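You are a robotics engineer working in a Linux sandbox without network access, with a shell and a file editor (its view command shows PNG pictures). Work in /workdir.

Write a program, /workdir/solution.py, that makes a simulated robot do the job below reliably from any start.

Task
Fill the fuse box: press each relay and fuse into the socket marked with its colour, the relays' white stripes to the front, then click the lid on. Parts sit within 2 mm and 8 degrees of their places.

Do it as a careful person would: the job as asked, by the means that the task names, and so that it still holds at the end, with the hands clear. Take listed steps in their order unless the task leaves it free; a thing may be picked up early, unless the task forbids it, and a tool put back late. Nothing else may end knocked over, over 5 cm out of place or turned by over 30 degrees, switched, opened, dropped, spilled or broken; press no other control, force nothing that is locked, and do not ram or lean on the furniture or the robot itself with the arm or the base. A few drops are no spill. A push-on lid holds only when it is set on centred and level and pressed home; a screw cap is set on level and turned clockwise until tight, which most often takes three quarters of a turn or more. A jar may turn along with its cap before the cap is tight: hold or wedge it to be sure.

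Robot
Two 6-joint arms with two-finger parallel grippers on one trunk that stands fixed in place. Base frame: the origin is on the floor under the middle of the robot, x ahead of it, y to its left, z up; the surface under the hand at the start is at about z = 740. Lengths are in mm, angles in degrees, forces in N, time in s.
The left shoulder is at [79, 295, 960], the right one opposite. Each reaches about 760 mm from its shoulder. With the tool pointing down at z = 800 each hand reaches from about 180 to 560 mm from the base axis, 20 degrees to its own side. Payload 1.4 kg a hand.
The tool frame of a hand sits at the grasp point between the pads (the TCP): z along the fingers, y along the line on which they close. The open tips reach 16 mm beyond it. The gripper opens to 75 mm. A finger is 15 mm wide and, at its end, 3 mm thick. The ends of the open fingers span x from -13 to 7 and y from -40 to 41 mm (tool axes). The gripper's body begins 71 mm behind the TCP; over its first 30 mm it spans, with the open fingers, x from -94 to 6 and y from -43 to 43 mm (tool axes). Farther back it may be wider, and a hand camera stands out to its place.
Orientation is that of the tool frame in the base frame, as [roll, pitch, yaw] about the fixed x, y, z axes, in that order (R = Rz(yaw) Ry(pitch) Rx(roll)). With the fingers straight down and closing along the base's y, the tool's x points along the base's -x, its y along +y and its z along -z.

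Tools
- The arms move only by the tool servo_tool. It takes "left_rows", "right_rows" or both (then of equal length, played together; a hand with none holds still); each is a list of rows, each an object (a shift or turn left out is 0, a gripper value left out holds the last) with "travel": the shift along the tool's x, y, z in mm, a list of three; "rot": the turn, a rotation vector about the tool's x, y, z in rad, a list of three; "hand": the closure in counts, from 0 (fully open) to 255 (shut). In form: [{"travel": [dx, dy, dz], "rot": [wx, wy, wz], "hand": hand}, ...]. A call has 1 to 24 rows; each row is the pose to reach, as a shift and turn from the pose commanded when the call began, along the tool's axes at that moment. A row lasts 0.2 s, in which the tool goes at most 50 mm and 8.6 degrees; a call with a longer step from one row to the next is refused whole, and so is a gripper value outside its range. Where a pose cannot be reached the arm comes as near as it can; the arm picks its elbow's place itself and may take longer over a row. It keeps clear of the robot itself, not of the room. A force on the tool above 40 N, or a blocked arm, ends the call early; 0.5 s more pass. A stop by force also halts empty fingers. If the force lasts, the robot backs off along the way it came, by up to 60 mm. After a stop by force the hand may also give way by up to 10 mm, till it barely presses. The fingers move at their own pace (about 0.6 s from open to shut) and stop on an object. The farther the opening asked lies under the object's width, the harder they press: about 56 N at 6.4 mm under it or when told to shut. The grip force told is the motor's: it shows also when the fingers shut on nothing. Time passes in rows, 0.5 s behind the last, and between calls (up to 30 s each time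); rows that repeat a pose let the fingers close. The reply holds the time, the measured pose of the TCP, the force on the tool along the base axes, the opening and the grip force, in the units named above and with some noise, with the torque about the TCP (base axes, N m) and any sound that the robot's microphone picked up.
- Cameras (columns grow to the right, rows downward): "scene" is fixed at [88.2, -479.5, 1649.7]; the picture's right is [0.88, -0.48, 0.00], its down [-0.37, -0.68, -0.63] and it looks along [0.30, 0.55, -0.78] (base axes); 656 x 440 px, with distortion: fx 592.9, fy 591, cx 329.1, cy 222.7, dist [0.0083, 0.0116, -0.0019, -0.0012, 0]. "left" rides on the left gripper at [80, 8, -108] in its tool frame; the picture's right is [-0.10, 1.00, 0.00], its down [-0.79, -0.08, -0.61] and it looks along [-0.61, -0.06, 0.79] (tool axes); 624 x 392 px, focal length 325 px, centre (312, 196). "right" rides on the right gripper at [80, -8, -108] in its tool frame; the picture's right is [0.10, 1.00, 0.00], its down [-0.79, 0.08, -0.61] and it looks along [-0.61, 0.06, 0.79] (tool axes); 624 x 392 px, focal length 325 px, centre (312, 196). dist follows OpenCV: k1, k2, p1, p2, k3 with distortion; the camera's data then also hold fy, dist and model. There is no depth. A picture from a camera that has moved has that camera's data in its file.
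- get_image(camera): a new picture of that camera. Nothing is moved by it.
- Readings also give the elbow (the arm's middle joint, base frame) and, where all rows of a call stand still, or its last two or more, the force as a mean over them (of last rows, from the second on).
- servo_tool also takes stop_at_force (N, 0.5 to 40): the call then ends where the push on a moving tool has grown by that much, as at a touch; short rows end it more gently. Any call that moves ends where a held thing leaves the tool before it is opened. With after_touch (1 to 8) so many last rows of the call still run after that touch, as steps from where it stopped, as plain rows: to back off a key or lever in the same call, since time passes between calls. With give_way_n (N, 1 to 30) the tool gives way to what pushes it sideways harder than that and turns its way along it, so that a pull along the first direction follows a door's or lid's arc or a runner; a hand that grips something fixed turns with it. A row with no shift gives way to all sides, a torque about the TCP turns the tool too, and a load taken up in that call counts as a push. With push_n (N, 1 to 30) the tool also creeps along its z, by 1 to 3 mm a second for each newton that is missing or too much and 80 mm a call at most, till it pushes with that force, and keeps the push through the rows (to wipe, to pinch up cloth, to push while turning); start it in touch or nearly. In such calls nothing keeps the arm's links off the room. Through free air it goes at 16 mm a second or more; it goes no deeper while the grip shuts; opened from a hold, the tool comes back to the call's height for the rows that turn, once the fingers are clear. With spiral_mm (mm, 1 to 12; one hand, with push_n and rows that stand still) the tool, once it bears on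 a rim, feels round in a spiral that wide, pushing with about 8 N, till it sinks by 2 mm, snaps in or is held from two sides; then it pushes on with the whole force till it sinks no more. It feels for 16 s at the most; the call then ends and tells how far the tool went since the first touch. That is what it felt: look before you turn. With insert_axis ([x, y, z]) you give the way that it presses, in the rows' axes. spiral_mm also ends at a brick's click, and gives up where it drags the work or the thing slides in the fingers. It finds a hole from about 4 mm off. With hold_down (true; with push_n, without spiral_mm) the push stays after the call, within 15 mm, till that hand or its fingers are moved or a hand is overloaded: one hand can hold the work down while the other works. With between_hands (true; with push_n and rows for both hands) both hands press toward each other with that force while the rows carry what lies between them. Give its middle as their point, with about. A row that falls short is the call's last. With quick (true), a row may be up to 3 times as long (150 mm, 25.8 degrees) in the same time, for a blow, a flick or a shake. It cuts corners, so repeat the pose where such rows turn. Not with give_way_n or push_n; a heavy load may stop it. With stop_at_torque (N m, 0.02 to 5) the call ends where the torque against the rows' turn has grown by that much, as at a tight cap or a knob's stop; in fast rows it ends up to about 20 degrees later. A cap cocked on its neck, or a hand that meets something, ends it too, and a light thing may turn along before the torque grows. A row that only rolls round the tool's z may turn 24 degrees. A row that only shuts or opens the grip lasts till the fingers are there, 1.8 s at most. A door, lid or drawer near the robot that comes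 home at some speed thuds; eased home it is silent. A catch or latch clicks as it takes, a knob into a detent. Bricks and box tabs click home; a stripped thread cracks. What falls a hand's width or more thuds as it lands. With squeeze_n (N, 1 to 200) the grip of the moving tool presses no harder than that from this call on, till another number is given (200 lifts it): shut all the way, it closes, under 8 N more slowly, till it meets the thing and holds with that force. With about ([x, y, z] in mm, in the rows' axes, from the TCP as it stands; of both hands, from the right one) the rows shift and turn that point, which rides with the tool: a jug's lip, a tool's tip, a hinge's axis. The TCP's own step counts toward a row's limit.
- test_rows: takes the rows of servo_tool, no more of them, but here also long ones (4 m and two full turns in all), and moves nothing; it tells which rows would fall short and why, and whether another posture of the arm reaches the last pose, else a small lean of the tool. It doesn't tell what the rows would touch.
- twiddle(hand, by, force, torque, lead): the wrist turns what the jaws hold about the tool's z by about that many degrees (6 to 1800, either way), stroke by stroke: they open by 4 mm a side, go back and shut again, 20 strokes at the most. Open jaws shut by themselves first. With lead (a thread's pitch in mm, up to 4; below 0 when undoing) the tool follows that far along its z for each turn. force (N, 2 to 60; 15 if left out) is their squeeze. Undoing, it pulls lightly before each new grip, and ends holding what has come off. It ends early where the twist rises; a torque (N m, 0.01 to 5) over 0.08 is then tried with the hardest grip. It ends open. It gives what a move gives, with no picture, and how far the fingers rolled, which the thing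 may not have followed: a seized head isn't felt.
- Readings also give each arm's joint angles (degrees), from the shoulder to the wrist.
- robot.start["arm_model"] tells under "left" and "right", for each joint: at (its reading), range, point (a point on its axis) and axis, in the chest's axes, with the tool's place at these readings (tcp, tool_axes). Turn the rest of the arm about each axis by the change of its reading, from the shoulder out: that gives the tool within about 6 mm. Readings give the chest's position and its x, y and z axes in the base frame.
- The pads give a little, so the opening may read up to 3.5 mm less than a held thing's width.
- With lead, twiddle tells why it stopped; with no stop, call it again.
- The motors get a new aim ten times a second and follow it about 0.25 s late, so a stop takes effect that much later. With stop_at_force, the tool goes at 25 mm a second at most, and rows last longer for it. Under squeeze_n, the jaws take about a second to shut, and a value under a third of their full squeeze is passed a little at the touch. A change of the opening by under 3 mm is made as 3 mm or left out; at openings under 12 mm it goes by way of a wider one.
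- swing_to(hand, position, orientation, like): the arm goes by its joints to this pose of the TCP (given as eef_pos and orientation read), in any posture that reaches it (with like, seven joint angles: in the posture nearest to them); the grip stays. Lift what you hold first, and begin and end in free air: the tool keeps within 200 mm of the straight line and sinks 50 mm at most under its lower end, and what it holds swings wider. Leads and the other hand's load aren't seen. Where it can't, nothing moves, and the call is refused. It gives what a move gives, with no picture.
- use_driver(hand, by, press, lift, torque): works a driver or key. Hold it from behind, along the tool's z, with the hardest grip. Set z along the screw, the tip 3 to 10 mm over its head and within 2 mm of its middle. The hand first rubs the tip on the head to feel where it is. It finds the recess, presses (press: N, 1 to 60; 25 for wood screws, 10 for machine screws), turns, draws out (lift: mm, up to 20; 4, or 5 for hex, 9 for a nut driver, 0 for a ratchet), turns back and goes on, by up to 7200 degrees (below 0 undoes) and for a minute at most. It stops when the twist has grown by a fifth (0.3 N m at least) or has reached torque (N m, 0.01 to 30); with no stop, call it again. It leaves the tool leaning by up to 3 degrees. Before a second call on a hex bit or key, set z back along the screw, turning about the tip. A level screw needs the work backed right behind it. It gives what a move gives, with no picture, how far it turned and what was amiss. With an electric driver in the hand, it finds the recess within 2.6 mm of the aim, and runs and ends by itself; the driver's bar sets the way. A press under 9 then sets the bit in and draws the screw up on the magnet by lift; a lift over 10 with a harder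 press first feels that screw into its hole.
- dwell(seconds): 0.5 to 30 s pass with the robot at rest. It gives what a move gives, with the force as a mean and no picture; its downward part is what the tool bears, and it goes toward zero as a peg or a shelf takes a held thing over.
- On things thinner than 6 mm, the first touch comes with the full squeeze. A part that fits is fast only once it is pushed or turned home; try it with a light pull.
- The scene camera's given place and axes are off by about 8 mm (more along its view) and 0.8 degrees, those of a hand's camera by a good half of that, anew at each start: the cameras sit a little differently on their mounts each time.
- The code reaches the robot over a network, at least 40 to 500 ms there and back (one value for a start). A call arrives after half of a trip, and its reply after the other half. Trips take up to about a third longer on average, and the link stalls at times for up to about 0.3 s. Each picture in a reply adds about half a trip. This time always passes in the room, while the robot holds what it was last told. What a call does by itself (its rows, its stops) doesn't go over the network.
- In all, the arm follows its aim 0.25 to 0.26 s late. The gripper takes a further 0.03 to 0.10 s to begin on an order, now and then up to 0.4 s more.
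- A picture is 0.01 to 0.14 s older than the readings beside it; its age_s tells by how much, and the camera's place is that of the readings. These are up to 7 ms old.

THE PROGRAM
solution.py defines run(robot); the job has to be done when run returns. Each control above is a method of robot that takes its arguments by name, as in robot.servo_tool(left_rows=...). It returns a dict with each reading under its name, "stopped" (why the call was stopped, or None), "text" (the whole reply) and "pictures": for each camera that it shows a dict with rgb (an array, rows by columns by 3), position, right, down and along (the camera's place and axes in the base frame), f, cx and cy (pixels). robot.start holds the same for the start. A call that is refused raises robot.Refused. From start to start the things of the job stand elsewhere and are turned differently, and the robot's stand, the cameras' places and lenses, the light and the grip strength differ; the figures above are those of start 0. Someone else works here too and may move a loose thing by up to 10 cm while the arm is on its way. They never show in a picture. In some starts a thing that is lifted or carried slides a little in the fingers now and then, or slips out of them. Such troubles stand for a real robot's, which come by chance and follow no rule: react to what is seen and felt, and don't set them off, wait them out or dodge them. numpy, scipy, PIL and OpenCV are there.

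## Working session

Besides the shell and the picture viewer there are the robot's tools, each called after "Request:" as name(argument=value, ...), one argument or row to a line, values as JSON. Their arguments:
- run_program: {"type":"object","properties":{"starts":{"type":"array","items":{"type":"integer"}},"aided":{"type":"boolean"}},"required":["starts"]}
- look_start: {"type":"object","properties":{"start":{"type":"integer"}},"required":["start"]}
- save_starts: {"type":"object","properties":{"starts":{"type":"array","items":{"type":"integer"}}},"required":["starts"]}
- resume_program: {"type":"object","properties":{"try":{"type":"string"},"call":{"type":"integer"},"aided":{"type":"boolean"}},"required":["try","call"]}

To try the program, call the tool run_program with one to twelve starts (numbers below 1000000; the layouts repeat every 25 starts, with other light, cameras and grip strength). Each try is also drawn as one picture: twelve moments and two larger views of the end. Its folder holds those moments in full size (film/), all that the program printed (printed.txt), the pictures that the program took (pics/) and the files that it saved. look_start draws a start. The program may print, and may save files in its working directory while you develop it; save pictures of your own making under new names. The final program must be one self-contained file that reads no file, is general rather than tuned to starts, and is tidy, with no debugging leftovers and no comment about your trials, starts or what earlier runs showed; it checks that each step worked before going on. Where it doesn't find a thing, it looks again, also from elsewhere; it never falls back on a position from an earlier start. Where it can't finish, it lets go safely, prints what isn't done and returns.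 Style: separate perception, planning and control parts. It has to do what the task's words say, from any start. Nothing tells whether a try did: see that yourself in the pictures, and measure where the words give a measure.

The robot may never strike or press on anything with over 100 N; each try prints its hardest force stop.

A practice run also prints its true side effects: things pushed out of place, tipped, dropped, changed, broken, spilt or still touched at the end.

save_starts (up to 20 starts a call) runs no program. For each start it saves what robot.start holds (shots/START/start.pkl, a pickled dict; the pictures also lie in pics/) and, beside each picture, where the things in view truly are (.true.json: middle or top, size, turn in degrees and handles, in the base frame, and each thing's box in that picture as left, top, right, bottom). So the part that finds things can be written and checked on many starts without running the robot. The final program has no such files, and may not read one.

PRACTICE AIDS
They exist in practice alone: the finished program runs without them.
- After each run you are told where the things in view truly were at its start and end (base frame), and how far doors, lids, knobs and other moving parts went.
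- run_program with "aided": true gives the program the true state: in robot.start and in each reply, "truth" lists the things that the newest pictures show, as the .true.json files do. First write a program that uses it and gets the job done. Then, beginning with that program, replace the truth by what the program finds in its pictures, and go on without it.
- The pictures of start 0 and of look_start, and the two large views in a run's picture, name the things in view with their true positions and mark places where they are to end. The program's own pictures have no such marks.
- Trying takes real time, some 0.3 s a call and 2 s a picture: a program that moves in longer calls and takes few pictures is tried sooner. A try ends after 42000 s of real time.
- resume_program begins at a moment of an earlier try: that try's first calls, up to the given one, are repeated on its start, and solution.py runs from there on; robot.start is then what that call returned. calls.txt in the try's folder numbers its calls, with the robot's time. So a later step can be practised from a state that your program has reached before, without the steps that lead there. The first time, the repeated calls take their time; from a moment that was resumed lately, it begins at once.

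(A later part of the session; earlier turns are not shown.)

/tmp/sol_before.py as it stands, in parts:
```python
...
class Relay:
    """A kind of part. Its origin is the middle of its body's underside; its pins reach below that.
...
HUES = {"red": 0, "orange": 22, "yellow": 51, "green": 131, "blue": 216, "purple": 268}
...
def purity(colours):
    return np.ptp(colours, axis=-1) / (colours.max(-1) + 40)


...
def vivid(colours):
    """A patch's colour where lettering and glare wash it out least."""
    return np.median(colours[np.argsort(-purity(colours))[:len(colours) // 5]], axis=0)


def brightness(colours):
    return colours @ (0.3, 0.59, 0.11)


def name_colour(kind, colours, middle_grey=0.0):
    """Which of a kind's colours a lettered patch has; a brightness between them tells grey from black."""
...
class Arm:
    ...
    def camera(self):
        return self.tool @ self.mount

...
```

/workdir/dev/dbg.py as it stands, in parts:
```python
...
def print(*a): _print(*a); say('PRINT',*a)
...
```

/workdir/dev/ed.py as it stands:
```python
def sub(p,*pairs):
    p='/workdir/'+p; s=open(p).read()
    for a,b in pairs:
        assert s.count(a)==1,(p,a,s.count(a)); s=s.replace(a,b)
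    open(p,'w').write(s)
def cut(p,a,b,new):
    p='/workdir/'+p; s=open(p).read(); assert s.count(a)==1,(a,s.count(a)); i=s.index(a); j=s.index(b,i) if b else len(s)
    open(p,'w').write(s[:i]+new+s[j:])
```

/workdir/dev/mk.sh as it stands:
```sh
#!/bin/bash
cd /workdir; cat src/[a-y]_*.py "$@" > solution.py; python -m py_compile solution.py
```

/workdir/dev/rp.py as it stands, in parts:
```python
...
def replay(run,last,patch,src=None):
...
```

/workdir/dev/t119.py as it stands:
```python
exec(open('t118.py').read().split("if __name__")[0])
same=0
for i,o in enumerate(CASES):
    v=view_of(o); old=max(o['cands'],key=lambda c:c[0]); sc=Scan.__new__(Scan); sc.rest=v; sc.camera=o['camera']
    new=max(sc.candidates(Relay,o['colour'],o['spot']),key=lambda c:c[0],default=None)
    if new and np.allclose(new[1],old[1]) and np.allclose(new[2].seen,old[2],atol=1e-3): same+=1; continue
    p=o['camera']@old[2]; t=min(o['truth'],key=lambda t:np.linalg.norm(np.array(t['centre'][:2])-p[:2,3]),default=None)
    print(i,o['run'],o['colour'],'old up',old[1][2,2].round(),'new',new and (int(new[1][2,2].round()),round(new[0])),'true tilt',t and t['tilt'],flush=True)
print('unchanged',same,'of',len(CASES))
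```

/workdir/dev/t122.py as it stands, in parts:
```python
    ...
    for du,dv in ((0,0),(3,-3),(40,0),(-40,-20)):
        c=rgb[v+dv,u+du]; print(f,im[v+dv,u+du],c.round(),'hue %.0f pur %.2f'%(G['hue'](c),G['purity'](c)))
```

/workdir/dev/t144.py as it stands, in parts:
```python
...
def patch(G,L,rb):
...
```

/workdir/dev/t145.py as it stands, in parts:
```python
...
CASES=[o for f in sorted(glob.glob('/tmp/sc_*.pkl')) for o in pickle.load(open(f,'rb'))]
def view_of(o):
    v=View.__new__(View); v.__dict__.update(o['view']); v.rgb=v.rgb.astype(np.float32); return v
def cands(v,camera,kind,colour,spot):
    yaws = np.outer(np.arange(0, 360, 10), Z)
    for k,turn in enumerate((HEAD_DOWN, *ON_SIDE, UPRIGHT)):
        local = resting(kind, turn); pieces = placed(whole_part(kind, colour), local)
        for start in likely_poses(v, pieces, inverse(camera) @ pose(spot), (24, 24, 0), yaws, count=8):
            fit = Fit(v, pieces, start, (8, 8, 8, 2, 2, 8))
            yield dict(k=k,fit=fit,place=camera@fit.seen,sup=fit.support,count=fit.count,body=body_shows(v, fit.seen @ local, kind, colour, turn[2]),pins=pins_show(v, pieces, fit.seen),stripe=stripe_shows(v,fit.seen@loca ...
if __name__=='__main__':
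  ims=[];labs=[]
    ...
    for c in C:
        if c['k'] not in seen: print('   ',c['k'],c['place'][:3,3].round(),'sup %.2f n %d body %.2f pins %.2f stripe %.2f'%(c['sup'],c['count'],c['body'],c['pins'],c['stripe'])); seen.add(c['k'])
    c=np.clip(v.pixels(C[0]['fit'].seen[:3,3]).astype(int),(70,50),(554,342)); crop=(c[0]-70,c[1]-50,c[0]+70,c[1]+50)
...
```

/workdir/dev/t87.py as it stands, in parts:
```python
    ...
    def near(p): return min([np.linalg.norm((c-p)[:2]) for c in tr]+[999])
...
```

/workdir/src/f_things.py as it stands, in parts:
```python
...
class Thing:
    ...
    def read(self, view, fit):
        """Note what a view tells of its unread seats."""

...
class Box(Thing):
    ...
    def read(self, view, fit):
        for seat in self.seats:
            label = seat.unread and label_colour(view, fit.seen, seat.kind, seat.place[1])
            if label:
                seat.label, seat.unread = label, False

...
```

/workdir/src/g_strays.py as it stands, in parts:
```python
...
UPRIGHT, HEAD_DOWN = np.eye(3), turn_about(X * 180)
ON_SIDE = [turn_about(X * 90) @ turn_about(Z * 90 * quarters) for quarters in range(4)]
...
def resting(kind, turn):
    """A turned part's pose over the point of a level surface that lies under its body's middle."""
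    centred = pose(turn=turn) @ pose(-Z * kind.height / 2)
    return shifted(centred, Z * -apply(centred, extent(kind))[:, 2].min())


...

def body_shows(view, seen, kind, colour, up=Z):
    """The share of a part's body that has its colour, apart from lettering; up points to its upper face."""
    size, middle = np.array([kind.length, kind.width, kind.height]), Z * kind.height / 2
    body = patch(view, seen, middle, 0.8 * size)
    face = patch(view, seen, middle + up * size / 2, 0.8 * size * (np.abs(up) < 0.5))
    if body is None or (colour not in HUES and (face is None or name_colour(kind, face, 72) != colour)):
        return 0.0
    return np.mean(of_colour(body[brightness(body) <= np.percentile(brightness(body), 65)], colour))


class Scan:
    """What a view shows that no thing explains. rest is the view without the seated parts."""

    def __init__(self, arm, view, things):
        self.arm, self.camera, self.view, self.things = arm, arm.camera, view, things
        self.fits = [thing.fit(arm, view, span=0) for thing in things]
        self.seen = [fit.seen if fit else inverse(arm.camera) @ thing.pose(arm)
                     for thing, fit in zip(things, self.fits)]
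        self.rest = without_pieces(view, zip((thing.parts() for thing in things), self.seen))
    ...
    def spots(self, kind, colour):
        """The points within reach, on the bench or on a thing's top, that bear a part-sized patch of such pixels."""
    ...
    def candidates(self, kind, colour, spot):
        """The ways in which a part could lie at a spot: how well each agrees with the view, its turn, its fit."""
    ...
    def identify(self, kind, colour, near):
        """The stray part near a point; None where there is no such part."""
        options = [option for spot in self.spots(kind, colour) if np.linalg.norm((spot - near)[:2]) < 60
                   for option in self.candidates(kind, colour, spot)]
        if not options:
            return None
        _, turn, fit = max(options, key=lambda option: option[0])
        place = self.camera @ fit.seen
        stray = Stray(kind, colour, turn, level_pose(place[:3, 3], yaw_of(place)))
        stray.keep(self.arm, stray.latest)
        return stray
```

```bash
cd /workdir && cat src/p_skills.py src/y_run.py
```

```text
# ======================================================================================
# Control: the steps of the job
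# ======================================================================================

# A way to work pins into their holes: the part's tilt, how far it is drawn forward,
# how deep it is pressed meanwhile, and the ends of a sweep from side to side before that.
Entry = namedtuple("Entry", "tilt draw depth sweep")
AIMED, SWEPT = Entry(11.0, 7.0, 2.0, [0]), Entry(5.0, 5.0, 3.0, [0, -4, 4, -2, 0])
ENTRIES = [(AIMED, 2), (AIMED, 2), (SWEPT, 1.5), (SWEPT, 3.5), (AIMED, 3.5), (SWEPT, -0.5), (SWEPT, 1.5), (AIMED, 0.5),
           (SWEPT, 5), (SWEPT, -2), (SWEPT, 1.5)]


class Worker:
    def __init__(self, robot):
        self.robot, self.arms = robot, [Arm(robot, "left"), Arm(robot, "right")]
        self.box, self.holders, self.lid = Box(), [Holder(Relay), Holder(Fuse)], Lid()
        self.things = [self.box, *self.holders, self.lid]
        self.stray, self.left_at, self.misses, self.lain, self.effort = None, None, [], [], Counter()

    def holder_of(self, kind):
        return next(holder for holder in self.holders if holder.kind is kind)

    # Moving and looking

    def travel(self, arm, goal, gap=None, height=TRAVEL_Z):
        """Rise, cross over everything and come down to the goal, with the other hand out of the way."""
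        for other in self.arms:
            if other is not arm and hands_meet(other.goal, goal):
                self.park(other)
        shift, turn = difference(arm.goal, goal)
        up, over = raised(arm.goal, height), raised(goal, height)
        if np.linalg.norm(turn) > 50:
            way = [up, *arm.linkage.sweep(up, over), over]
        else:
            way = [up, over] if np.linalg.norm(shift[:2]) > 12 or np.linalg.norm(turn) > 15 else []
        if not arm.move(*way, goal, gap=gap) and np.linalg.norm((arm.tool - goal)[:3, 3]) > 15:
            raise Setback(f"the {arm.side} hand was stopped on its way")

    def park(self, arm):
        rest = hand_pose((340, 430 if arm.side == "left" else -430, 930), 0, 10)
        if np.linalg.norm((arm.goal - rest)[:3, 3]) > 30:
            up = raised(arm.goal, TRAVEL_Z)
            arm.move(up, *arm.linkage.sweep(up, rest), rest)

    def nearest_arms(self, point):
        return self.arms if point[1] > 0 else self.arms[::-1]

    def look_at(self, arm, target, distance=300.0):
        """A view of a point; None where the arm can't get one."""
        tool = viewpoint(arm, target, distance)
        if tool is None:
            return None
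        self.travel(arm, tool, gap=FULL_GAP)
        return arm.look()

    def find(self, thing, arms=None, whole=True, distance=300.0):
        """Look for a thing from one place after another, till it is found and, if wanted, read in whole."""
        for arm in arms or self.nearest_arms(thing.latest[:3, 3]):
            found, targets = False, search_targets(arm, thing.pose(arm)[:3, 3])
            while targets:
                target = targets.pop(0)
                view = self.look_at(arm, target, distance)
                fit = view and thing.sight(arm, view, span=160 + np.linalg.norm(target - thing.pose(arm)[:3, 3]))
                if fit:
                    thing.read(view, fit)
                    if thing.known or not whole:
                        return
                    if not found:
                        found, targets = True, search_targets(arm, thing.pose(arm)[:3, 3])
        raise Setback(f"the {thing.name} wasn't found")

    def survey(self):
        """Find and read whatever isn't known yet, or no longer."""
        for arm in self.arms:
            if arm.side not in self.box.sightings:
                self.find(self.box, [arm], whole=False)
        for thing in (self.box, *self.holders):
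            needed = thing is self.box or any(seat.holds for seat in thing.seats)
            if not thing.known or (thing.lost and needed):
                self.find(thing)

    def read_again(self, kind):
        """Read the colours of a kind's labels and parts anew, each time from closer by."""
        self.effort[kind] += 1
        for thing in (self.box, self.holder_of(kind)):
            for seat in thing.seats:
                seat.unread = seat.kind is kind and not seat.done
            self.find(thing, distance=300.0 - 35 * self.effort[kind])

    # Taking hold and letting go

    def close_in(self, arm, thing, tool, gap):
        """Come close to a pose in a thing's frame, looking till the thing is where it is thought; gives that pose."""
        thing.attend(arm)
        planned = thing.pose(arm) @ tool
        for height in (60, 26, 26, 26):
            before = thing.pose(arm) @ tool
            self.travel(arm, hover(before, height), gap=gap)
            if not thing.sight(arm, arm.look()):
                raise Setback(f"the {thing.name} isn't where it was")
            arm.trim()
            goal = thing.pose(arm) @ tool
            if np.linalg.norm((goal - planned)[:3, 3]) > 38:
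                break
            if height < 60 and np.linalg.norm((goal - before)[:3, 3]) < 10:
                return goal
        raise Setback(f"the {thing.name} has moved")

    def take(self, arm, thing, local, grasp, width):
        """Grip what sits at local in a thing. Gives its pose in the tool frame, or None where the fingers missed it."""
        goal = self.close_in(arm, thing, local @ grasp, min(width + 16, FULL_GAP))
        if arm.move(goal, pace=5) and arm.tool[2, 3] - goal[2, 3] < 6:
            arm.grip(0)
            if abs(arm.gap - width + 1) < 3:
                return inverse(arm.tool) @ thing.pose(arm) @ local
        self.let_go(arm, width)
        return None

    def lift(self, arm, load):
        arm.load = load
        arm.move(shifted(arm.goal, Z * 22), pace=9, settle=0)

    def let_go(self, arm, width):
        arm.load, self.left_at = None, arm.tool[:3, 3]
        arm.grip(min(width + 15, FULL_GAP))
        arm.move(shifted(arm.goal, Z * 45), pace=14)

    def set_down(self, arm, place, height=TRAVEL_Z):
        """Lower the load till it bears on the bench at a place, and let go."""
        tool = arm.load.tool_for(place)
        self.travel(arm, shifted(tool, Z * 20), height=height)
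        arm.trim()
        arm.move(shifted(tool, -Z * 5), pace=5)
        self.let_go(arm, arm.load.width)

    def free_hands(self):
        """Lay down what the last step has left in a hand, on a free spot of the bench."""
        for arm in self.arms:
            if isinstance(arm.load, HeldPart):
                self.set_down(arm, plan_rest(arm, Obstacles(self.things)))
            elif arm.load:
                rests = (rest for rest in lid_rests(Obstacles([self.box, *self.holders]), self.box, self.lid)
                         if room_at(arm, [arm.load.tool_for(rest)], LID_TRAVEL_Z) > FAIR_ROOM)
                self.lay_lid(arm, next(rests, self.lid.pose(arm)))

    # Working at the box

    def line_up(self, arm, thing):
        """See the load and a thing in one picture, so that the next move sets one right to the other."""
        if not any(thing.sight(arm, arm.look(), span=span) for span in (40, 130)):
            raise Setback(f"the {thing.name} doesn't show")
        arm.trim()

    def held_in(self, arm, thing):
        """The load's pose in a thing's frame, while it bears on that thing."""
        fit = thing.fit(arm, arm.look(), span=0)
        return inverse(fit.seen) @ inverse(arm.mount) @ arm.load.grip if fit else None

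    def press(self, arm, travel):
        """Push straight down, harder and harder, on something that is travel short of home, till it clicks."""
        home = shifted(arm.goal, Z * (arm.tool[2, 3] - arm.goal[2, 3] - travel))
        for depth in range(12, 48, 5):
            if arm.clicked or not arm.move(shifted(home, -Z * depth), pace=4, settle=0) or arm.force[2] > 33:
                break
        arm.move(home, pace=8, settle=0)
        return arm.clicked

    # Relays and fuses

    def feel_pins(self, arm, socket):
        """Learn how deep the load sits in the fingers by setting its pins down beside their holes."""
        pins, before = socket.kind.pins, arm.goal
        above, down = (arm.load.tool_for(socket.pose(arm, pins + rise) @ pose(4.5 * Y)) for rise in (8, -5))
        arm.move(above, pace=8)
        self.line_up(arm, socket.thing)
        arm.move(down, pace=3)
        place = self.held_in(arm, socket.thing)
        if place is not None:
            arm.load.grip = arm.load.grip @ pose(Z * (pins - place[2, 3]))
        arm.move(before, pace=8, settle=0)

    def try_entry(self, arm, socket, entry, behind, lead):
        """Set the front pins down behind their holes, then draw them in while the part comes upright.

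        lead is how far the command runs ahead of the part during the draw. Gives the part's pose in the socket.
        """
        toe = pose((-0.4 * socket.kind.length, 0, -socket.kind.pins))

        def tool(depth, side=0.0, drawn=0.0, slant=1.0):
            shift = toe[:3, 3] * X + (*((behind, side) + drawn * lead), -depth)
            tilted = pose(shift, turn_about(-Y * slant * entry.tilt)) @ inverse(toe)
            return arm.load.tool_for(socket.pose(arm, 0) @ tilted)

        if arm.load.too_far_turned(arm, socket.pose(arm, 0)):
            raise Setback(f"the {arm.load.name} has turned in the fingers")
        arm.move(tool(-20), tool(-8), pace=8)
        self.line_up(arm, socket.thing)
        arm.clicked = False
        sides = [side for first, last in zip(entry.sweep, entry.sweep[1:])
                 for side in np.linspace(first, last, int(abs(last - first) / 1.2) + 2)[1:]]
        shares, depth = (0.2, 0.4, 0.6, 0.8, 1, 1), entry.depth
        arm.play([tool(step) for step in (-6, -4, -2, 0, depth / 2, depth)]
                 + [tool(depth, side) for side in sides] + [tool(depth, 0, share) for share in shares]
                 + [tool(depth + (5 - depth) * share, 0, 1 - 0.55 * share ** 2, 1 - 1.125 * share) for share in shares]
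                 + [tool(6, 0, 0.35, 0)] * 2)
        place = self.held_in(arm, socket.thing)
        return place if place is None else inverse(socket.local(0)) @ place

    def insert(self, arm, socket, home):
        """Get the held part's pins into a seat and, if it is to go home, press it till it clicks."""
        socket.thing.attend(arm)
        self.travel(arm, arm.load.tool_for(socket.pose(arm, socket.kind.pins + 26)))
        self.line_up(arm, socket.thing)
        entries = [(entry, behind) for entry, behind in ENTRIES if arm.load.tracked or entry is SWEPT]
        if socket.label and not arm.load.tracked:
            self.feel_pins(arm, socket)
        # The arm is softest across its own plane, so a straight draw needs a sideways lead.
        heading = yaw_of(arm.heading(arm.tool)) - yaw_of(socket.pose(arm))
        way = -np.array([1, np.tan(np.radians(np.clip(heading - 12 * np.sign(heading), -45, 45)))])
        correction = np.zeros(2)
        for entry, behind in entries:
            place = self.try_entry(arm, socket, entry, behind, entry.draw * way + correction)
            off, rise = (np.zeros(2), socket.kind.pins) if place is None else (place[:2, 3], place[2, 3])
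            pressing = home and arm.load.clearance > 1
            if rise < 9.8 or (pressing and rise < 10.7 and np.linalg.norm(off) < 1.3):
                socket.rise, socket.fast = rise, pressing and self.press(arm, rise)
                if socket.fast or not pressing:
                    return
            else:
                correction = np.clip(correction - 0.6 * off, -3, 3)
            clear = arm.load.tool_for(socket.pose(arm, socket.kind.pins + 6))
            arm.move(raised(arm.goal, clear[2, 3]), pace=5, settle=0)
            if rise > socket.kind.pins + 6:  # Something lies in the way.
                break
        socket.jams += 1
        raise Setback(f"the {arm.load.name} doesn't go into {socket}")

    def check_seat(self, arm, socket):
        """Measure how far the part in a socket stands above home; it is fast if it clicked and is down."""
        view = arm.look()
        fit = socket.thing.sight(arm, view, span=40, without=socket)
        part = fit and socket.fit_part(view, fit, socket.holds)
        if part and part.support > 0.55:
            socket.rise = max((inverse(fit.seen) @ part.seen)[2, 3], 0)
            socket.fast &= socket.rise < 4
        if socket.fast:
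            socket.rise = 0.0

    def seat(self, arm, socket, home=False):
        self.insert(arm, socket, home)
        socket.holds = arm.load.colour
        self.let_go(arm, arm.load.width)
        self.check_seat(arm, socket)

    def pick(self, carry):
        arm, source = carry.arm, carry.source
        kind, colour = source.kind, source.holds
        grip = self.take(arm, source.thing, source.local(), grasp_of(kind, carry.lean), kind.width)
        source.holds, source.rise, source.fast = None, 0.0, False
        if grip is None:
            raise Setback(f"the fingers missed the {colour} {kind.name}")
        self.lift(arm, HeldPart(kind, colour, kind.width, grip))

    def carry(self, carry):
        arm, source, socket = carry.arm, carry.source, carry.socket
        try:
            self.pick(carry)
            self.seat(arm, socket, home=arm.load.colour == socket.label)
        except Setback:
            if arm.load:
                self.seat(arm, source)
            elif source.thing is not self.box:
                source.unread = True  # The part may be in its slot or not.
            raise

    # Parts that have fallen

    def scans(self, target, distance=300.0):
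        """What each arm that can look there sees around a point, the nearer one first. Glare may blind one of them."""
        for arm in self.nearest_arms(target):
            self.box.attend(arm)  # A fallen part may lie aslant, so the sag learnt from one isn't kept.
            if view := self.look_at(arm, target, distance):
                yield Scan(arm, view, self.things)

    def spot_part(self, scan, kind, colour, near):
        """Whether a scan shows such a part in a seat or astray near a point; that is then noted."""
        if scan.note_seat(kind, colour):
            return True
        self.stray = scan.identify(kind, colour, near)
        return self.stray is not None

    def search(self, kind, colour):
        """Look over the bench for a missing part, closely at whatever may be it, till it shows in a seat or astray."""
        near, checked = self.holder_of(kind).latest[:3, 3] if self.left_at is None else self.left_at, []
        for target in bench_targets(near):
            wide = next(self.scans(target), None)
            if wide and wide.note_seat(kind, colour):
                return
            for spot in sorted(wide.spots(kind, colour) if wide else [], key=lambda spot: np.linalg.norm(spot - near)):
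                if all(np.linalg.norm(spot - other) > 25 for other in checked):
                    checked.append(spot)
                    if any(self.spot_part(close, kind, colour, spot) for close in self.scans(spot, 200)):
                        return
        self.effort[kind, colour] += 12
        raise Setback(f"the {colour} {kind.name} wasn't found")

    def drag(self, stray, arm, tool, shift):
        """With the shut fingertips on top of a part that no grip fits, draw it into the open or tip it over."""
        goal = shifted(self.close_in(arm, stray, tool, 40), -Z * 6)
        arm.grip(0)
        arm.move(goal, pace=8)
        arm.move(shifted(goal, shift), pace=8)
        self.let_go(arm, 0)

    def regrasp(self, stray, arm, tool, grasp, width, end):
        """Take the stray to a seat, or to a pose on the bench."""
        self.misses.append(tool)  # It counts as a miss till the part is held.
        grip = self.take(arm, stray, inverse(stray.latest) @ tool @ inverse(grasp), grasp, width)
        if grip is None:
            raise Setback(f"the fingers missed the {stray.name}")
        self.misses.clear()
        self.lift(arm, HeldPart(stray.kind, stray.colour, width, grip))
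        if isinstance(end, Seat):
            self.seat(arm, end)
            self.lain.clear()
        else:
            self.set_down(arm, end)

    def recover(self, kind, colour):
        """Find a missing part or, once it is found, bring it one move nearer to a seat."""
        self.effort[kind, colour] += 1
        if self.lid.lost:
            self.find(self.lid)
        stray, self.stray, obstacles = self.stray, None, Obstacles(self.things)
        if not stray or (stray.kind, stray.colour) != (kind, colour):
            return self.search(kind, colour)
        self.left_at = stray.latest[:3, 3]
        move_cost = 8 + 2 * self.effort[kind, colour]  # It grows, so that the part isn't moved to and fro.
        self.lain.append(stray.latest @ stray.local)
        seats = self.box.seats + self.holder_of(kind).seats
        if move := Regrasp(self.arms, seats, obstacles, stray, move_cost, self.lain, self.misses).first_move():
            self.regrasp(stray, *move)
        elif drag := plan_drag(self.arms, obstacles, stray):
            self.drag(stray, *drag)
        else:
            self.effort[kind, colour] += 12
            raise Setback(f"the {stray.name} is out of reach")

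    # The lid

    def lift_lid(self, carry):
        grip = self.take(carry.arm, self.lid, np.eye(4), lid_grasp(carry.lean), HANDLE[1])
        if grip is None:
            raise Setback("the fingers missed the lid's handle")
        self.lift(carry.arm, HeldLid(grip))

    def lay_lid(self, arm, rest):
        self.set_down(arm, rest, LID_TRAVEL_Z)
        self.lid.keep(arm, rest)

    def centre_lid(self, arm):
        """Nudge the lid while it rides on the box's rim; true once it has sunk over the rim."""
        for _ in range(4):
            place = self.held_in(arm, self.box)
            if arm.clicked or place is None or np.abs((place - LID_HOME)[:3, 3]).max() < 5:
                return arm.clicked or place is not None
            nudge = LID_HOME @ inverse(level_pose((*place[:2, 3], LID_HOME[2, 3]), yaw_of(place)))
            arm.move(self.box.pose(arm) @ nudge @ inverse(self.box.pose(arm)) @ arm.goal, pace=2)
        return False

    def press_lid(self, arm):
        """Set the held lid on the box, centred and level, and press it till it clicks."""
        def tool(above):
            return arm.load.tool_for(shifted(self.box.pose(arm) @ LID_HOME, Z * above))

        rim = LID_HEIGHT - LID_HOME[2, 3]
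        self.box.attend(arm)
        self.travel(arm, tool(rim + 36), height=LID_TRAVEL_Z)
        self.line_up(arm, self.box)
        for _ in range(4):
            arm.move(tool(rim + 8), pace=10)
            self.line_up(arm, self.box)
            arm.clicked = False
            arm.move(tool(0), pace=3)
            if self.centre_lid(arm) and self.press(arm, 1.5):
                self.lid.fast = True
                self.let_go(arm, HANDLE[1])
                return
        raise Setback("the lid doesn't click on")

    def close_lid(self):
        """Put the lid on or, where it stands badly for that, bring it nearer first."""
        self.find(self.lid)
        direct, fetch = plan_lid(self.arms, Obstacles([self.box, *self.holders]), self.box, self.lid)
        if fetch:
            self.lift_lid(fetch)
            self.lay_lid(fetch.arm, fetch.end)
        elif direct.room > 0:
            self.lift_lid(direct)
            self.press_lid(direct.arm)
        else:
            raise Setback("the lid is out of reach")

    # The whole job

    def step(self):
        """Do the next thing that the job needs; false where there is nothing more that can be done."""
        self.free_hands()
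        if self.lid.fast:
            return False
        self.survey()
        missing, spare = count_parts(self.box, self.holders)
        misread = [kind for kind, _ in missing if kind in dict(spare) and self.effort[kind] < 3]
        router = Router(self.arms, self.box, self.holders)
        carry = router.next_carry()
        patience = 12 if carry and not carry.socket.jams else 40
        sought = [part for part in missing if self.effort[part] < patience]
        if misread:
            self.read_again(misread[0])
        elif sought:
            self.recover(*sought[0])
        elif carry:
            self.carry(carry)
        elif stranded := router.stranded():
            self.pick(stranded)  # The next step lays it on the bench, from where it goes on like a fallen part.
        elif all(seat.done for seat in self.box.seats):
            self.close_lid()
        else:
            return False
        return True

    def withdraw(self):
        self.free_hands()
        for arm in self.arms:
            self.park(arm)

    def undone(self):
        """What is left of the job, in words."""
        sockets = [f"{seat} isn't filled" for seat in self.box.seats if not seat.done]
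        return sockets + ([] if self.lid.fast else ["the lid isn't on"])


# ======================================================================================
# Control: the job from start to end
# ======================================================================================

MOST_STEPS, MOST_SETBACKS_IN_A_ROW = 120, 12


def attempt(worker, action):
    """The result of an action; None after a setback."""
    try:
        return action()
    except (Setback, worker.robot.Refused) as setback:
        print(f"Setback: {setback}.")
        if isinstance(setback, Slip):
            worker.left_at = setback.place
        return None


def run(robot):
    worker, setbacks = Worker(robot), 0
    for _ in range(MOST_STEPS):
        going = attempt(worker, worker.step)
        setbacks = setbacks + 1 if going is None else 0
        if going is False or setbacks == MOST_SETBACKS_IN_A_ROW:
            break
    attempt(worker, worker.withdraw)
    undone = worker.undone()
    print("Not done: " + "; ".join(undone) + "." if undone else "All relays and fuses are in and the lid is on.")
```

```bash
cd /workdir && python - <<'E'
exec(open('dev/ed.py').read())
sub('src/g_strays.py',
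("""    if body is None or (colour not in HUES and (face is None or name_colour(kind, face, 72) != colour)):
""","""    if face is not None and up[2] < -0.5:  # Pins cast shadows on this face.
        face = face[brightness(face) >= np.percentile(brightness(face), 35)]
    if body is None or (colour not in HUES and (face is None or name_colour(kind, face, 72) != colour)):
"""),
("""        options = [option for spot in self.spots(kind, colour) if np.linalg.norm((spot - near)[:2]) < 60
                   for option in self.candidates(kind, colour, spot)]
""","""        spots = [spot for spot in self.spots(kind, colour) if np.linalg.norm((spot - near)[:2]) < 60]
        options = [option for spot in spots or [near] for option in self.candidates(kind, colour, spot)]
"""))
E
dev/mk.sh; cat dev/t144.py; cd dev; cat lib.py | head -30; time python t145.py; time python t119.py
```

```text
"""collect every close scan of a run in which the sought part truly is near the target"""
from rp import replay
import numpy as np, pickle, sys, re
run=sys.argv[1]; OUT=[]; last=int(sys.argv[2])
def patch(G,L,rb):
    S=G['Scan']; old=S.identify
    def ident(s,kind,colour,near):
        r=old(s,kind,colour,near)
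        T=[t for t in L[rb.i-1]['r'].get('truth') or [] if t['name']==colour+' '+kind.name and np.linalg.norm(np.array(t['centre'][:2])-near[:2])<60 and (t['tilt']>20 or not 763<t['centre'][2]<790)]
        if T:
            d=dict(s.rest.__dict__); d['rgb']=d['rgb'].astype(np.float16)
            OUT.append(dict(run=run,n=rb.i,kind=kind.name,colour=colour,near=near,spots=s.spots(kind,colour),mask=s.pixels(colour),camera=s.camera,view=d,truth=T,got=r and (r.latest,r.local)))
        return r
    S.identify=ident
try: replay(run,last,patch)
except AssertionError as e: print('diverged',e)
pickle.dump(OUT,open(f'/tmp/sc_{run}.pkl','wb')); print(run,last,len(OUT))
import glob, pickle, json, sys, time, os
for _f in sorted(glob.glob('/workdir/src/[a-y]_*.py')): exec(compile(open(_f).read(),_f,'exec'))
np.set_printoptions(suppress=True,precision=2,linewidth=200)
def start(s): return pickle.load(open(f'/workdir/shots/{s}/start.pkl','rb'))
def truth(s):
    d={}
    for c in ['scene','left','right']:
        for t in json.load(open(f'/workdir/shots/{s}/pics/000_{c}.true.json'))['things']: d[(t['name'],tuple(t['centre']))]=t
    return list(d.values())
def overlay(view,fits,sc=2,crop=None,gamma=1):
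    im=(255*(np.clip(view.rgb,0,255)/255)**gamma).astype(np.uint8)[:,:,::-1].copy()
    im=cv2.resize(im,None,fx=sc,fy=sc,interpolation=cv2.INTER_CUBIC)
    cov=cv2.resize(view.covered,None,fx=sc,fy=sc,interpolation=cv2.INTER_NEAREST)
    cs,_=cv2.findContours(cov,cv2.RETR_LIST,cv2.CHAIN_APPROX_NONE); cv2.drawContours(im,cs,-1,(255,128,0),1)
    for f in fits:
        if f is None or not f.count: continue
        px=view.pixels(apply(f.seen,f.edges.points))
        for p,ok in zip(px,f.found):
            cv2.circle(im,tuple(np.round(((p+.5)*sc-.5)*16).astype(int).tolist()),int(16*max(.7,sc/4)),(0,255,0) if ok else (0,0,255),-1,cv2.LINE_AA,4)
    if crop: im=im[crop[1]*sc:crop[3]*sc,crop[0]*sc:crop[2]*sc]
    return im
def montage(ims,cols,name='a',labels=None):
    h=max(i.shape[0] for i in ims); w=max(i.shape[1] for i in ims)
    ims=[np.pad(i,((0,h-i.shape[0]),(0,w-i.shape[1]),(0,0))) for i in ims]
    for i,l in zip(ims,labels or []): cv2.putText(i,str(l),(4,16),0,.55,(0,255,255),2)
    while len(ims)%cols: ims.append(np.zeros_like(ims[0]))
    cv2.imwrite(f'/workdir/view/{name}.png',np.vstack([np.hstack(ims[i:i+cols]) for i in range(0,len(ims),cols)]))
def readpose(r,side): return pose(r[side+'_eef_pos'],Rotation.from_euler('xyz',r[side+'_orientation'],degrees=True).as_matrix())
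COL={Relay:['grey','grey','black','purple','black'],Fuse:['yellow','yellow','green','green','orange','orange','red','blue']}
def mounts(S):
057_start108 48 grey [622.0, 1.0, 759.0] 180 spots []
    5 [611.  -3. 741.] sup 0.68 n 63 body 0.00 pins 0.75 stripe 0.56
    4 [640. -11. 743.] sup 0.66 n 57 body 0.00 pins 1.00 stripe 0.75
    1 [627.  18. 738.] sup 0.62 n 61 body 0.00 pins 0.90 stripe 0.75
    3 [628.  19. 738.] sup 0.61 n 60 body 0.00 pins 0.95 stripe 0.75
    2 [632.  18. 738.] sup 0.64 n 53 body 0.00 pins 0.75 stripe 0.92
    0 [644. -12. 739.] sup 0.61 n 54 body 0.00 pins 0.50 stripe 0.75
057_start109 185 grey [469.0, 189.0, 759.0] 180 spots [array([459., 192., 740.]), array([466., 160., 740.])]
    0 [458. 192. 744.] sup 0.92 n 89 body 1.00 pins 1.00 stripe 0.75
    4 [457. 192. 743.] sup 0.81 n 91 body 0.00 pins 0.12 stripe 1.00
    5 [458. 192. 732.] sup 0.73 n 74 body 0.00 pins 0.75 stripe 0.28
    2 [463. 193. 742.] sup 0.70 n 78 body 0.00 pins 0.00 stripe 0.99
    3 [457. 192. 743.] sup 0.69 n 69 body 0.00 pins 0.12 stripe 0.17
    1 [456. 192. 751.] sup 0.66 n 70 body 0.00 pins 0.06 stripe 0.75
057_start109 188 grey [469.0, 189.0, 759.0] 180 spots [array([475., 190., 740.])]
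    0 [470. 187. 745.] sup 0.83 n 94 body 0.00 pins 1.00 stripe 0.75
    5 [471. 187. 733.] sup 0.80 n 78 body 0.00 pins 0.75 stripe 0.98
    1 [471. 188. 743.] sup 0.67 n 62 body 0.00 pins 0.75 stripe 0.00
    4 [469. 186. 745.] sup 0.62 n 63 body 0.00 pins 0.00 stripe 1.00
    2 [471. 188. 743.] sup 0.54 n 62 body 0.00 pins 0.90 stripe 0.75
    3 [471. 188. 743.] sup 0.54 n 62 body 0.00 pins 0.85 stripe 0.75
057_start109 494 grey [467.0, 190.0, 759.0] 180 spots [array([458., 195., 740.]), array([465., 162., 740.])]
    0 [456. 195. 743.] sup 0.90 n 85 body 1.00 pins 1.00 stripe 0.75
    5 [457. 195. 733.] sup 0.78 n 76 body 0.00 pins 0.75 stripe 0.75
    4 [455. 195. 743.] sup 0.72 n 76 body 0.00 pins 0.00 stripe 1.00
    2 [465. 196. 741.] sup 0.73 n 72 body 0.00 pins 0.00 stripe 0.99
    1 [455. 195. 742.] sup 0.72 n 66 body 0.00 pins 0.00 stripe 0.15
    3 [456. 194. 742.] sup 0.71 n 65 body 0.00 pins 0.17 stripe 0.13
057_start109 497 grey [467.0, 190.0, 759.0] 180 spots [array([473., 193., 740.])]
    0 [468. 188. 746.] sup 0.92 n 95 body 0.00 pins 1.00 stripe 0.75
    5 [467. 188. 734.] sup 0.73 n 68 body 0.00 pins 0.00 stripe 0.06
    4 [469. 189. 744.] sup 0.62 n 58 body 0.00 pins 0.00 stripe 0.77
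    1 [467. 187. 746.] sup 0.61 n 59 body 0.00 pins 0.00 stripe 0.38
    3 [468. 189. 744.] sup 0.52 n 48 body 0.00 pins 0.75 stripe 0.08
    2 [486. 216. 737.] sup 0.37 n 32 body 0.00 pins 1.00 stripe 0.75
057_start109 588 grey [467.0, 190.0, 759.0] 180 spots [array([457., 194., 740.]), array([464., 161., 740.])]
    0 [456. 194. 743.] sup 0.91 n 84 body 1.00 pins 1.00 stripe 0.75
    5 [456. 195. 733.] sup 0.80 n 78 body 1.00 pins 0.75 stripe 0.84
    4 [455. 194. 742.] sup 0.73 n 77 body 0.00 pins 0.00 stripe 1.00
    2 [465. 196. 739.] sup 0.74 n 73 body 0.00 pins 0.00 stripe 0.99
    3 [455. 195. 742.] sup 0.73 n 69 body 0.00 pins 0.17 stripe 0.13
    1 [455. 194. 742.] sup 0.73 n 66 body 0.00 pins 0.17 stripe 0.29
057_start120 269 black [659.0, -44.0, 754.0] 90 spots []
    4 [655. -44. 747.] sup 0.86 n 81 body 1.00 pins 0.70 stripe 0.75
    2 [655. -44. 747.] sup 0.82 n 80 body 1.00 pins 0.70 stripe 0.75
    3 [655. -44. 747.] sup 0.82 n 80 body 1.00 pins 0.75 stripe 0.75
    1 [656. -44. 747.] sup 0.78 n 75 body 1.00 pins 0.70 stripe 0.75
    5 [649. -42. 740.] sup 0.57 n 55 body 1.00 pins 0.00 stripe 0.26
    0 [655. -45. 748.] sup 0.47 n 45 body 1.00 pins 1.00 stripe 0.75
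14 040_start115 purple old up 0.0 new (-1, 45) true tilt 167
15 040_start115 purple old up 0.0 new (0, 55) true tilt 167
16 040_start115 purple old up 0.0 new (-1, 63) true tilt 167
17 040_start115 purple old up 0.0 new (-1, 41) true tilt 167
18 040_start115 purple old up 0.0 new (0, 50) true tilt 167
19 040_start115 purple old up 0.0 new (-1, 48) true tilt 167
21 040_start115 purple old up 0.0 new (-1, 73) true tilt 167
22 040_start115 purple old up 1.0 new (-1, 207) true tilt 180
26 040_start115 purple old up 0.0 new (-1, 46) true tilt 171
27 040_start115 purple old up 0.0 new (-1, 51) true tilt 171
28 040_start115 purple old up 0.0 new (-1, 61) true tilt 172
29 040_start115 purple old up 0.0 new (-1, 52) true tilt 172
30 040_start115 purple old up 1.0 new (-1, 29) true tilt 178
51 046_start120 purple old up 1.0 new (-1, 120) true tilt None
unchanged 55 of 69
real	0m28.209s
user	0m28.041s
sys	0m0.379s

real	4m35.581s
user	4m31.740s
sys	0m3.837s
```

```bash
cd /workdir/dev && cat > t146.py <<'E'
exec(open('t145.py').read().split("if __name__")[0])
for o in CASES:
    if o['colour'] in HUES: continue
    t=o['truth'][0]
    if t['centre'][2]>780: continue
    v=view_of(o)
    C=sorted(cands(v,o['camera'],Relay,o['colour'],np.r_[t['centre'][:2],740]),key=lambda c:-c['count']*c['sup']**2)
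    c=C[0]; turn=(HEAD_DOWN, *ON_SIDE, UPRIGHT)[c['k']]; seen=c['fit'].seen@resting(Relay,turn); up=turn[2]
    size, middle = np.array([Relay.length, Relay.width, Relay.height]), Z * Relay.height / 2
    face = patch(v, seen, middle + up * size / 2, 0.8 * size * (np.abs(up) < 0.5)); body=patch(v,seen,middle,.8*size)
    if face is None: print(o['run'],o['n'],'no face'); continue
    print(o['run'],o['n'],o['colour'],t['tilt'],'k',c['k'],'sup %.2f'%c['sup'],np.percentile(brightness(face),[10,30,41,50,70,90]).round(),'vivid',vivid(face).round(),'pur %.2f'%purity(vivid(face)),'body %.2f'%c['body'])
E
python t146.py
```

```text
057_start108 48 grey 180 k 5 sup 0.68 [ 55.  64.  69.  74.  85. 103.] vivid [71. 68. 64.] pur 0.06 body 0.00
057_start109 131 black 0 k 5 sup 0.87 [ 45.  48.  65.  95. 176. 217.] vivid [202. 202. 183.] pur 0.08 body 1.00
057_start109 185 grey 180 k 0 sup 0.92 [ 63.  99. 109. 114. 128. 140.] vivid [100. 104. 109.] pur 0.06 body 1.00
057_start109 188 grey 180 k 0 sup 0.83 [ 51.  60.  65.  73.  91. 102.] vivid [89. 93. 95.] pur 0.05 body 0.00
057_start109 475 grey 180 k 0 sup 0.94 [ 82. 111. 120. 126. 139. 152.] vivid [112. 117. 121.] pur 0.05 body 1.00
057_start109 494 grey 180 k 0 sup 0.90 [ 65.  99. 109. 115. 131. 144.] vivid [ 94.  99. 104.] pur 0.07 body 1.00
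057_start109 497 grey 180 k 0 sup 0.92 [59. 66. 69. 73. 87. 94.] vivid [77. 72. 68.] pur 0.08 body 0.00
057_start109 588 grey 180 k 0 sup 0.91 [ 71. 105. 116. 124. 139. 150.] vivid [104. 108. 113.] pur 0.06 body 1.00
057_start120 195 black 90 k 4 sup 0.82 [51. 53. 54. 54. 55. 57.] vivid [54. 52. 53.] pur 0.01 body 0.99
057_start120 212 black 90 k 4 sup 0.93 [48. 49. 49. 50. 51. 52.] vivid [51. 49. 50.] pur 0.01 body 0.93
057_start120 230 black 0 k 5 sup 0.92 [ 49.  52.  55.  59. 174. 193.] vivid [57. 56. 54.] pur 0.03 body 0.96
057_start120 269 black 90 k 4 sup 0.86 [41. 43. 44. 45. 46. 48.] vivid [44. 42. 40.] pur 0.05 body 1.00
```

```bash
cd /workdir && python - <<'E'
exec(open('dev/ed.py').read())
sub('src/g_strays.py',
("""np.percentile(brightness(face), 35)]""","""np.median(brightness(face))]"""))
E
cd dev && python t146.py; sed -n 1,30p t130.py; cd ..; dev/mk.sh; python -m pyflakes solution.py 2>&1 | head; awk 'length>120' solution.py | wc -l; cp -r src keep/src058; cp solution.py keep/solution058.py; grep -n "open(\|pickle\|truth\|savez\|imwrite" solution.py
```

```text
057_start108 48 grey 180 k 5 sup 0.68 [ 55.  64.  69.  74.  85. 103.] vivid [71. 68. 64.] pur 0.06 body 0.00
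057_start109 131 black 0 k 5 sup 0.87 [ 45.  48.  65.  95. 176. 217.] vivid [202. 202. 183.] pur 0.08 body 1.00
057_start109 185 grey 180 k 0 sup 0.92 [ 63.  99. 109. 114. 128. 140.] vivid [100. 104. 109.] pur 0.06 body 1.00
057_start109 188 grey 180 k 0 sup 0.83 [ 51.  60.  65.  73.  91. 102.] vivid [89. 93. 95.] pur 0.05 body 1.00
057_start109 475 grey 180 k 0 sup 0.94 [ 82. 111. 120. 126. 139. 152.] vivid [112. 117. 121.] pur 0.05 body 1.00
057_start109 494 grey 180 k 0 sup 0.90 [ 65.  99. 109. 115. 131. 144.] vivid [ 94.  99. 104.] pur 0.07 body 1.00
057_start109 497 grey 180 k 0 sup 0.92 [59. 66. 69. 73. 87. 94.] vivid [77. 72. 68.] pur 0.08 body 1.00
057_start109 588 grey 180 k 0 sup 0.91 [ 71. 105. 116. 124. 139. 150.] vivid [104. 108. 113.] pur 0.06 body 1.00
057_start120 195 black 90 k 4 sup 0.82 [51. 53. 54. 54. 55. 57.] vivid [54. 52. 53.] pur 0.01 body 0.99
057_start120 212 black 90 k 4 sup 0.93 [48. 49. 49. 50. 51. 52.] vivid [51. 49. 50.] pur 0.01 body 0.93
057_start120 230 black 0 k 5 sup 0.92 [ 49.  52.  55.  59. 174. 193.] vivid [57. 56. 54.] pur 0.03 body 0.96
057_start120 269 black 90 k 4 sup 0.86 [41. 43. 44. 45. 46. 48.] vivid [44. 42. 40.] pur 0.05 body 1.00
"""fuse identification with the present source against the logged result"""
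from lib import *
CASES=[o for f in sorted(glob.glob('/tmp/fid_*.pkl')) for o in pickle.load(open(f,'rb'))]
def view_of(o):
    v=View.__new__(View); v.__dict__.update(o['view']); v.rgb=v.rgb.astype(np.float32); return v
for i,o in enumerate(CASES):
    v=view_of(o); old=max(o['cands'],key=lambda c:c[0],default=None); sc=Scan.__new__(Scan); sc.rest=v; sc.camera=o['camera']
    C=list(sc.candidates(Fuse,o['colour'],o['spot']))
    best={u:max([round(c[0]) for c in C if round(c[1][2,2])==u],default=0) for u in (-1,0,1)}
    t=min(o['truth'],key=lambda t:np.linalg.norm(np.array(t['centre'][:2])-o['spot'][:2]),default=None)
    if t and np.linalg.norm(np.array(t['centre'][:2])-o['spot'][:2])>45: t=None
    print(i,o['run'],o['n'],o['colour'],'old',old and int(round(old[1][2,2])),best,'true',t and (t['tilt'],t['centre'][2]),flush=True)
python3.13: No module named pyflakes
0
```

```bash
cd /workdir/dev && cat rp.py && ls -d ../runs/057* 2>/dev/null | head -20; ls /workdir
```

```text
"""replay(run,last,patch): run a logged try's own build against its log; patch(G,L,rb) may hook things"""
import sys,pickle,os,cv2,numpy as np
def replay(run,last,patch,src=None):
    src=open(src or f'/workdir/runs/{run}/solution.py').read()
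    L=pickle.load(open(f'/workdir/runs/{run}/log.pkl','rb')); os.makedirs('/tmp/rp'+run,exist_ok=True); os.chdir('/tmp/rp'+run)
    S=pickle.load(open(f'/workdir/shots/{run.split("start")[1]}/start.pkl','rb'))
    class Done(BaseException): pass
    class R:
        start=S; Refused=type('Refused',(Exception,),{}); i=0
        def __getattr__(s,name):
            def call(**kw):
                e=L[s.i]; s.i+=1
                if e['n']>last: raise Done
                assert e['name']==name,(e['n'],name); r=e['r']
                if name=='get_image': r=dict(r,pictures={c:{**p,'rgb':cv2.imdecode(p['rgb'],1)} for c,p in r['pictures'].items()})
                return r
            return call
    G={'__name__':'sol'}; exec(src,G); rb=R()
    exec(open('/workdir/dev/lib.py').read().split('def overlay')[1].split('def readpose')[0].join(['def overlay','']),G)
    patch(G,L,rb)
    try: G['run'](rb)
    except Done: pass
    return G
../runs/057_start101
../runs/057_start103
../runs/057_start104
../runs/057_start105
../runs/057_start106
../runs/057_start108
../runs/057_start109
../runs/057_start114
../runs/057_start120
../runs/057_start123
__pycache__
dev
keep
pics
runs
shots
solution.py
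src
start0
trace.txt
view
```

```bash
cd /workdir/dev && cat > t147.py <<'E'
"""in a logged run, what would identify give at the bare point where the close view has no spot?"""
from rp import replay
import numpy as np, sys
run=sys.argv[1]; last=int(sys.argv[2])
new=open('/workdir/src/g_strays.py').read(); bs=new[new.index('def body_shows'):new.index('class Scan')]
def patch(G,L,rb):
    S=G['Scan']; old=S.identify; oldb=G['body_shows']; H=dict(G); exec(bs,H); newb=H['body_shows']
    def ident(s,kind,colour,near):
        r=old(s,kind,colour,near)
        spots=[p for p in s.spots(kind,colour) if np.linalg.norm((p-near)[:2])<60]
        G['body_shows']=newb
        C=[c for p in spots or [near] for c in s.candidates(kind,colour,p)]
        G['body_shows']=oldb
        T=[(t['centre'],t['tilt']) for t in L[rb.i-1]['r'].get('truth') or [] if t['name']==colour+' '+kind.name and np.linalg.norm(np.array(t['centre'][:2])-near[:2])<60]
        b=max(C,key=lambda c:c[0],default=None)
        print(run,rb.i,colour,kind.name,near.round(),'spots',len(spots),'old',r is not None,'new',b and (round(b[0]),int(round(b[1][2,2])),(s.camera@b[2].seen)[:3,3].round().tolist()),'true',T,flush=True)
        return r
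    S.identify=ident
try: replay(run,last,patch)
except (AssertionError,IndexError) as e: print('ended',e)
E
(for s in 108 109 101; do timeout 170 python t147.py 057_start$s 2000; done > /tmp/o1.txt 2>&1 &
for s in 120 123 106; do timeout 170 python t147.py 057_start$s 2000; done > /tmp/o2.txt 2>&1; wait); grep -h "^057\|ended" /tmp/o1.txt /tmp/o2.txt | cut -c1-190
```

```text
057_start108 45 grey relay [ 624. -120.  740.] spots 0 old False new None true []
057_start108 48 grey relay [612.  10. 740.] spots 0 old False new None true [([622.0, 1.0, 759.0], 180)]
057_start108 51 grey relay [612.  10. 740.] spots 0 old False new (199, -1, [619.0, 16.0, 745.0]) true [([622.0, 1.0, 759.0], 180)]
057_start108 53 grey relay [ 680. -247.  740.] spots 0 old False new None true []
057_start108 59 grey relay [ 638. -152.  740.] spots 1 old False new None true []
057_start108 61 grey relay [ 433. -208.  740.] spots 1 old False new None true []
057_start108 65 grey relay [ 433. -208.  740.] spots 0 old False new None true []
057_start108 84 grey relay [342. 234. 769.] spots 3 old False new None true []
057_start108 88 grey relay [342. 234. 769.] spots 1 old False new None true []
057_start108 92 grey relay [380. 277. 769.] spots 4 old False new None true [([346.0, 319.0, 767.0], 0)]
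057_start108 94 grey relay [316. 250. 769.] spots 2 old False new None true []
057_start108 98 grey relay [ 547. -165.  740.] spots 0 old False new None true []
057_start108 101 grey relay [ 547. -165.  740.] spots 0 old False new None true []
057_start108 104 grey relay [ 628. -179.  740.] spots 0 old False new None true []
057_start108 108 grey relay [594.  -9. 740.] spots 1 old False new None true [([622.0, 1.0, 759.0], 180)]
057_start108 111 grey relay [594.  -9. 740.] spots 0 old False new None true [([622.0, 1.0, 759.0], 180)]
057_start109 113 black relay [509.  79. 782.] spots 1 old True new (317, 0, [505.0, 83.0, 781.0]) true [([519.0, 75.0, 790.0], 90)]
057_start109 131 black relay [367.  -1. 740.] spots 1 old True new (230, 1, [364.0, -4.0, 737.0]) true [([364.0, 3.0, 759.0], 0)]
057_start109 185 grey relay [475. 195. 740.] spots 2 old False new (262, -1, [458.0, 192.0, 744.0]) true [([469.0, 189.0, 759.0], 180)]
057_start109 188 grey relay [475. 195. 740.] spots 1 old False new (235, -1, [470.0, 187.0, 745.0]) true [([469.0, 189.0, 759.0], 180)]
057_start109 195 grey relay [380. 168. 763.] spots 3 old False new None true []
057_start109 198 grey relay [380. 168. 763.] spots 3 old False new None true []
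057_start101 259 blue fuse [ 452. -243.  740.] spots 1 old True new (320, 0, [448.0, -252.0, 739.0]) true [([431.0, -259.0, 744.0], 90)]
057_start101 275 blue fuse [ 368. -148.  740.] spots 1 old True new (304, 0, [369.0, -152.0, 739.0]) true [([355.0, -147.0, 744.0], 90)]
057_start120 18 yellow fuse [ 485. -233.  740.] spots 1 old True new (352, 0, [476.0, -235.0, 748.0]) true [([483.0, -224.0, 744.0], 90)]
057_start120 32 yellow fuse [ 467. -302.  740.] spots 1 old True new (132, 0, [480.0, -308.0, 748.0]) true [([488.0, -297.0, 744.0], 90)]
057_start120 47 yellow fuse [ 368. -151.  740.] spots 1 old True new (237, 0, [367.0, -154.0, 745.0]) true [([378.0, -146.0, 744.0], 90)]
057_start120 176 black relay [535. -11. 785.] spots 2 old True new (237, 0, [540.0, -23.0, 790.0]) true [([549.0, -29.0, 793.0], 9)]
057_start120 195 black relay [361. -26. 740.] spots 1 old True new (134, 0, [350.0, -16.0, 735.0]) true [([363.0, -22.0, 754.0], 90)]
057_start123 196 yellow fuse [480. -88. 777.] spots 0 old False new None true []
057_start123 199 yellow fuse [480. -88. 777.] spots 0 old False new None true []
057_start123 214 yellow fuse [ 355. -195.  740.] spots 0 old False new None true [([325.0, -218.0, 765.0], 0)]
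057_start123 217 yellow fuse [ 355. -195.  740.] spots 0 old False new None true [([325.0, -218.0, 765.0], 0)]
057_start123 234 yellow fuse [490. -95. 740.] spots 0 old False new None true []
057_start123 237 yellow fuse [490. -95. 740.] spots 0 old False new None true []
057_start123 241 yellow fuse [501.  13. 740.] spots 0 old False new None true []
057_start123 244 yellow fuse [501.  13. 740.] spots 0 old False new None true []
057_start123 336 orange fuse [ 638. -147.  740.] spots 1 old True new (34, -1, [628.0, -150.0, 739.0]) true []
057_start123 342 orange fuse [ 635. -149.  740.] spots 1 old True new (64, -1, [630.0, -150.0, 737.0]) true []
057_start123 348 orange fuse [ 634. -150.  740.] spots 1 old True new (45, -1, [630.0, -149.0, 737.0]) true []
057_start123 354 orange fuse [ 634. -149.  740.] spots 1 old True new (51, -1, [629.0, -149.0, 738.0]) true []
057_start123 360 orange fuse [ 634. -149.  740.] spots 1 old True new (21, -1, [639.0, -153.0, 735.0]) true []
057_start106 81 black relay [529. 126. 777.] spots 1 old True new (246, 1, [525.0, 130.0, 775.0]) true [([522.0, 120.0, 795.0], 0)]
```

```bash
cd /workdir && dev/mk.sh && cmp solution.py keep/solution058.py && python -c "import ast;ast.parse(open('solution.py').read())" && wc -l solution.py && head -30 solution.py
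```

```text
2118 solution.py
"""Fill a fuse box with relays and fuses, then click its lid on."""
import copy
from collections import Counter, namedtuple
from functools import cache
from itertools import pairwise, permutations, product

import cv2
import numpy as np
from scipy.ndimage import maximum_filter
from scipy.spatial.transform import Rotation

# ======================================================================================
# Geometry. Lengths are in mm, angles in degrees; a pose is a 4x4 matrix.
# A thing's own frame has x to its rear, y to its left and z up.
# ======================================================================================

X, Y, Z = np.eye(3)
POINTING_DOWN = np.diag([-1.0, 1.0, -1.0])


def pose(place=(0, 0, 0), turn=np.eye(3)):
    matrix = np.eye(4)
    matrix[:3, :3], matrix[:3, 3] = turn, place
    return matrix


def turn_about(vector):
    return Rotation.from_rotvec(vector, degrees=True).as_matrix()
```

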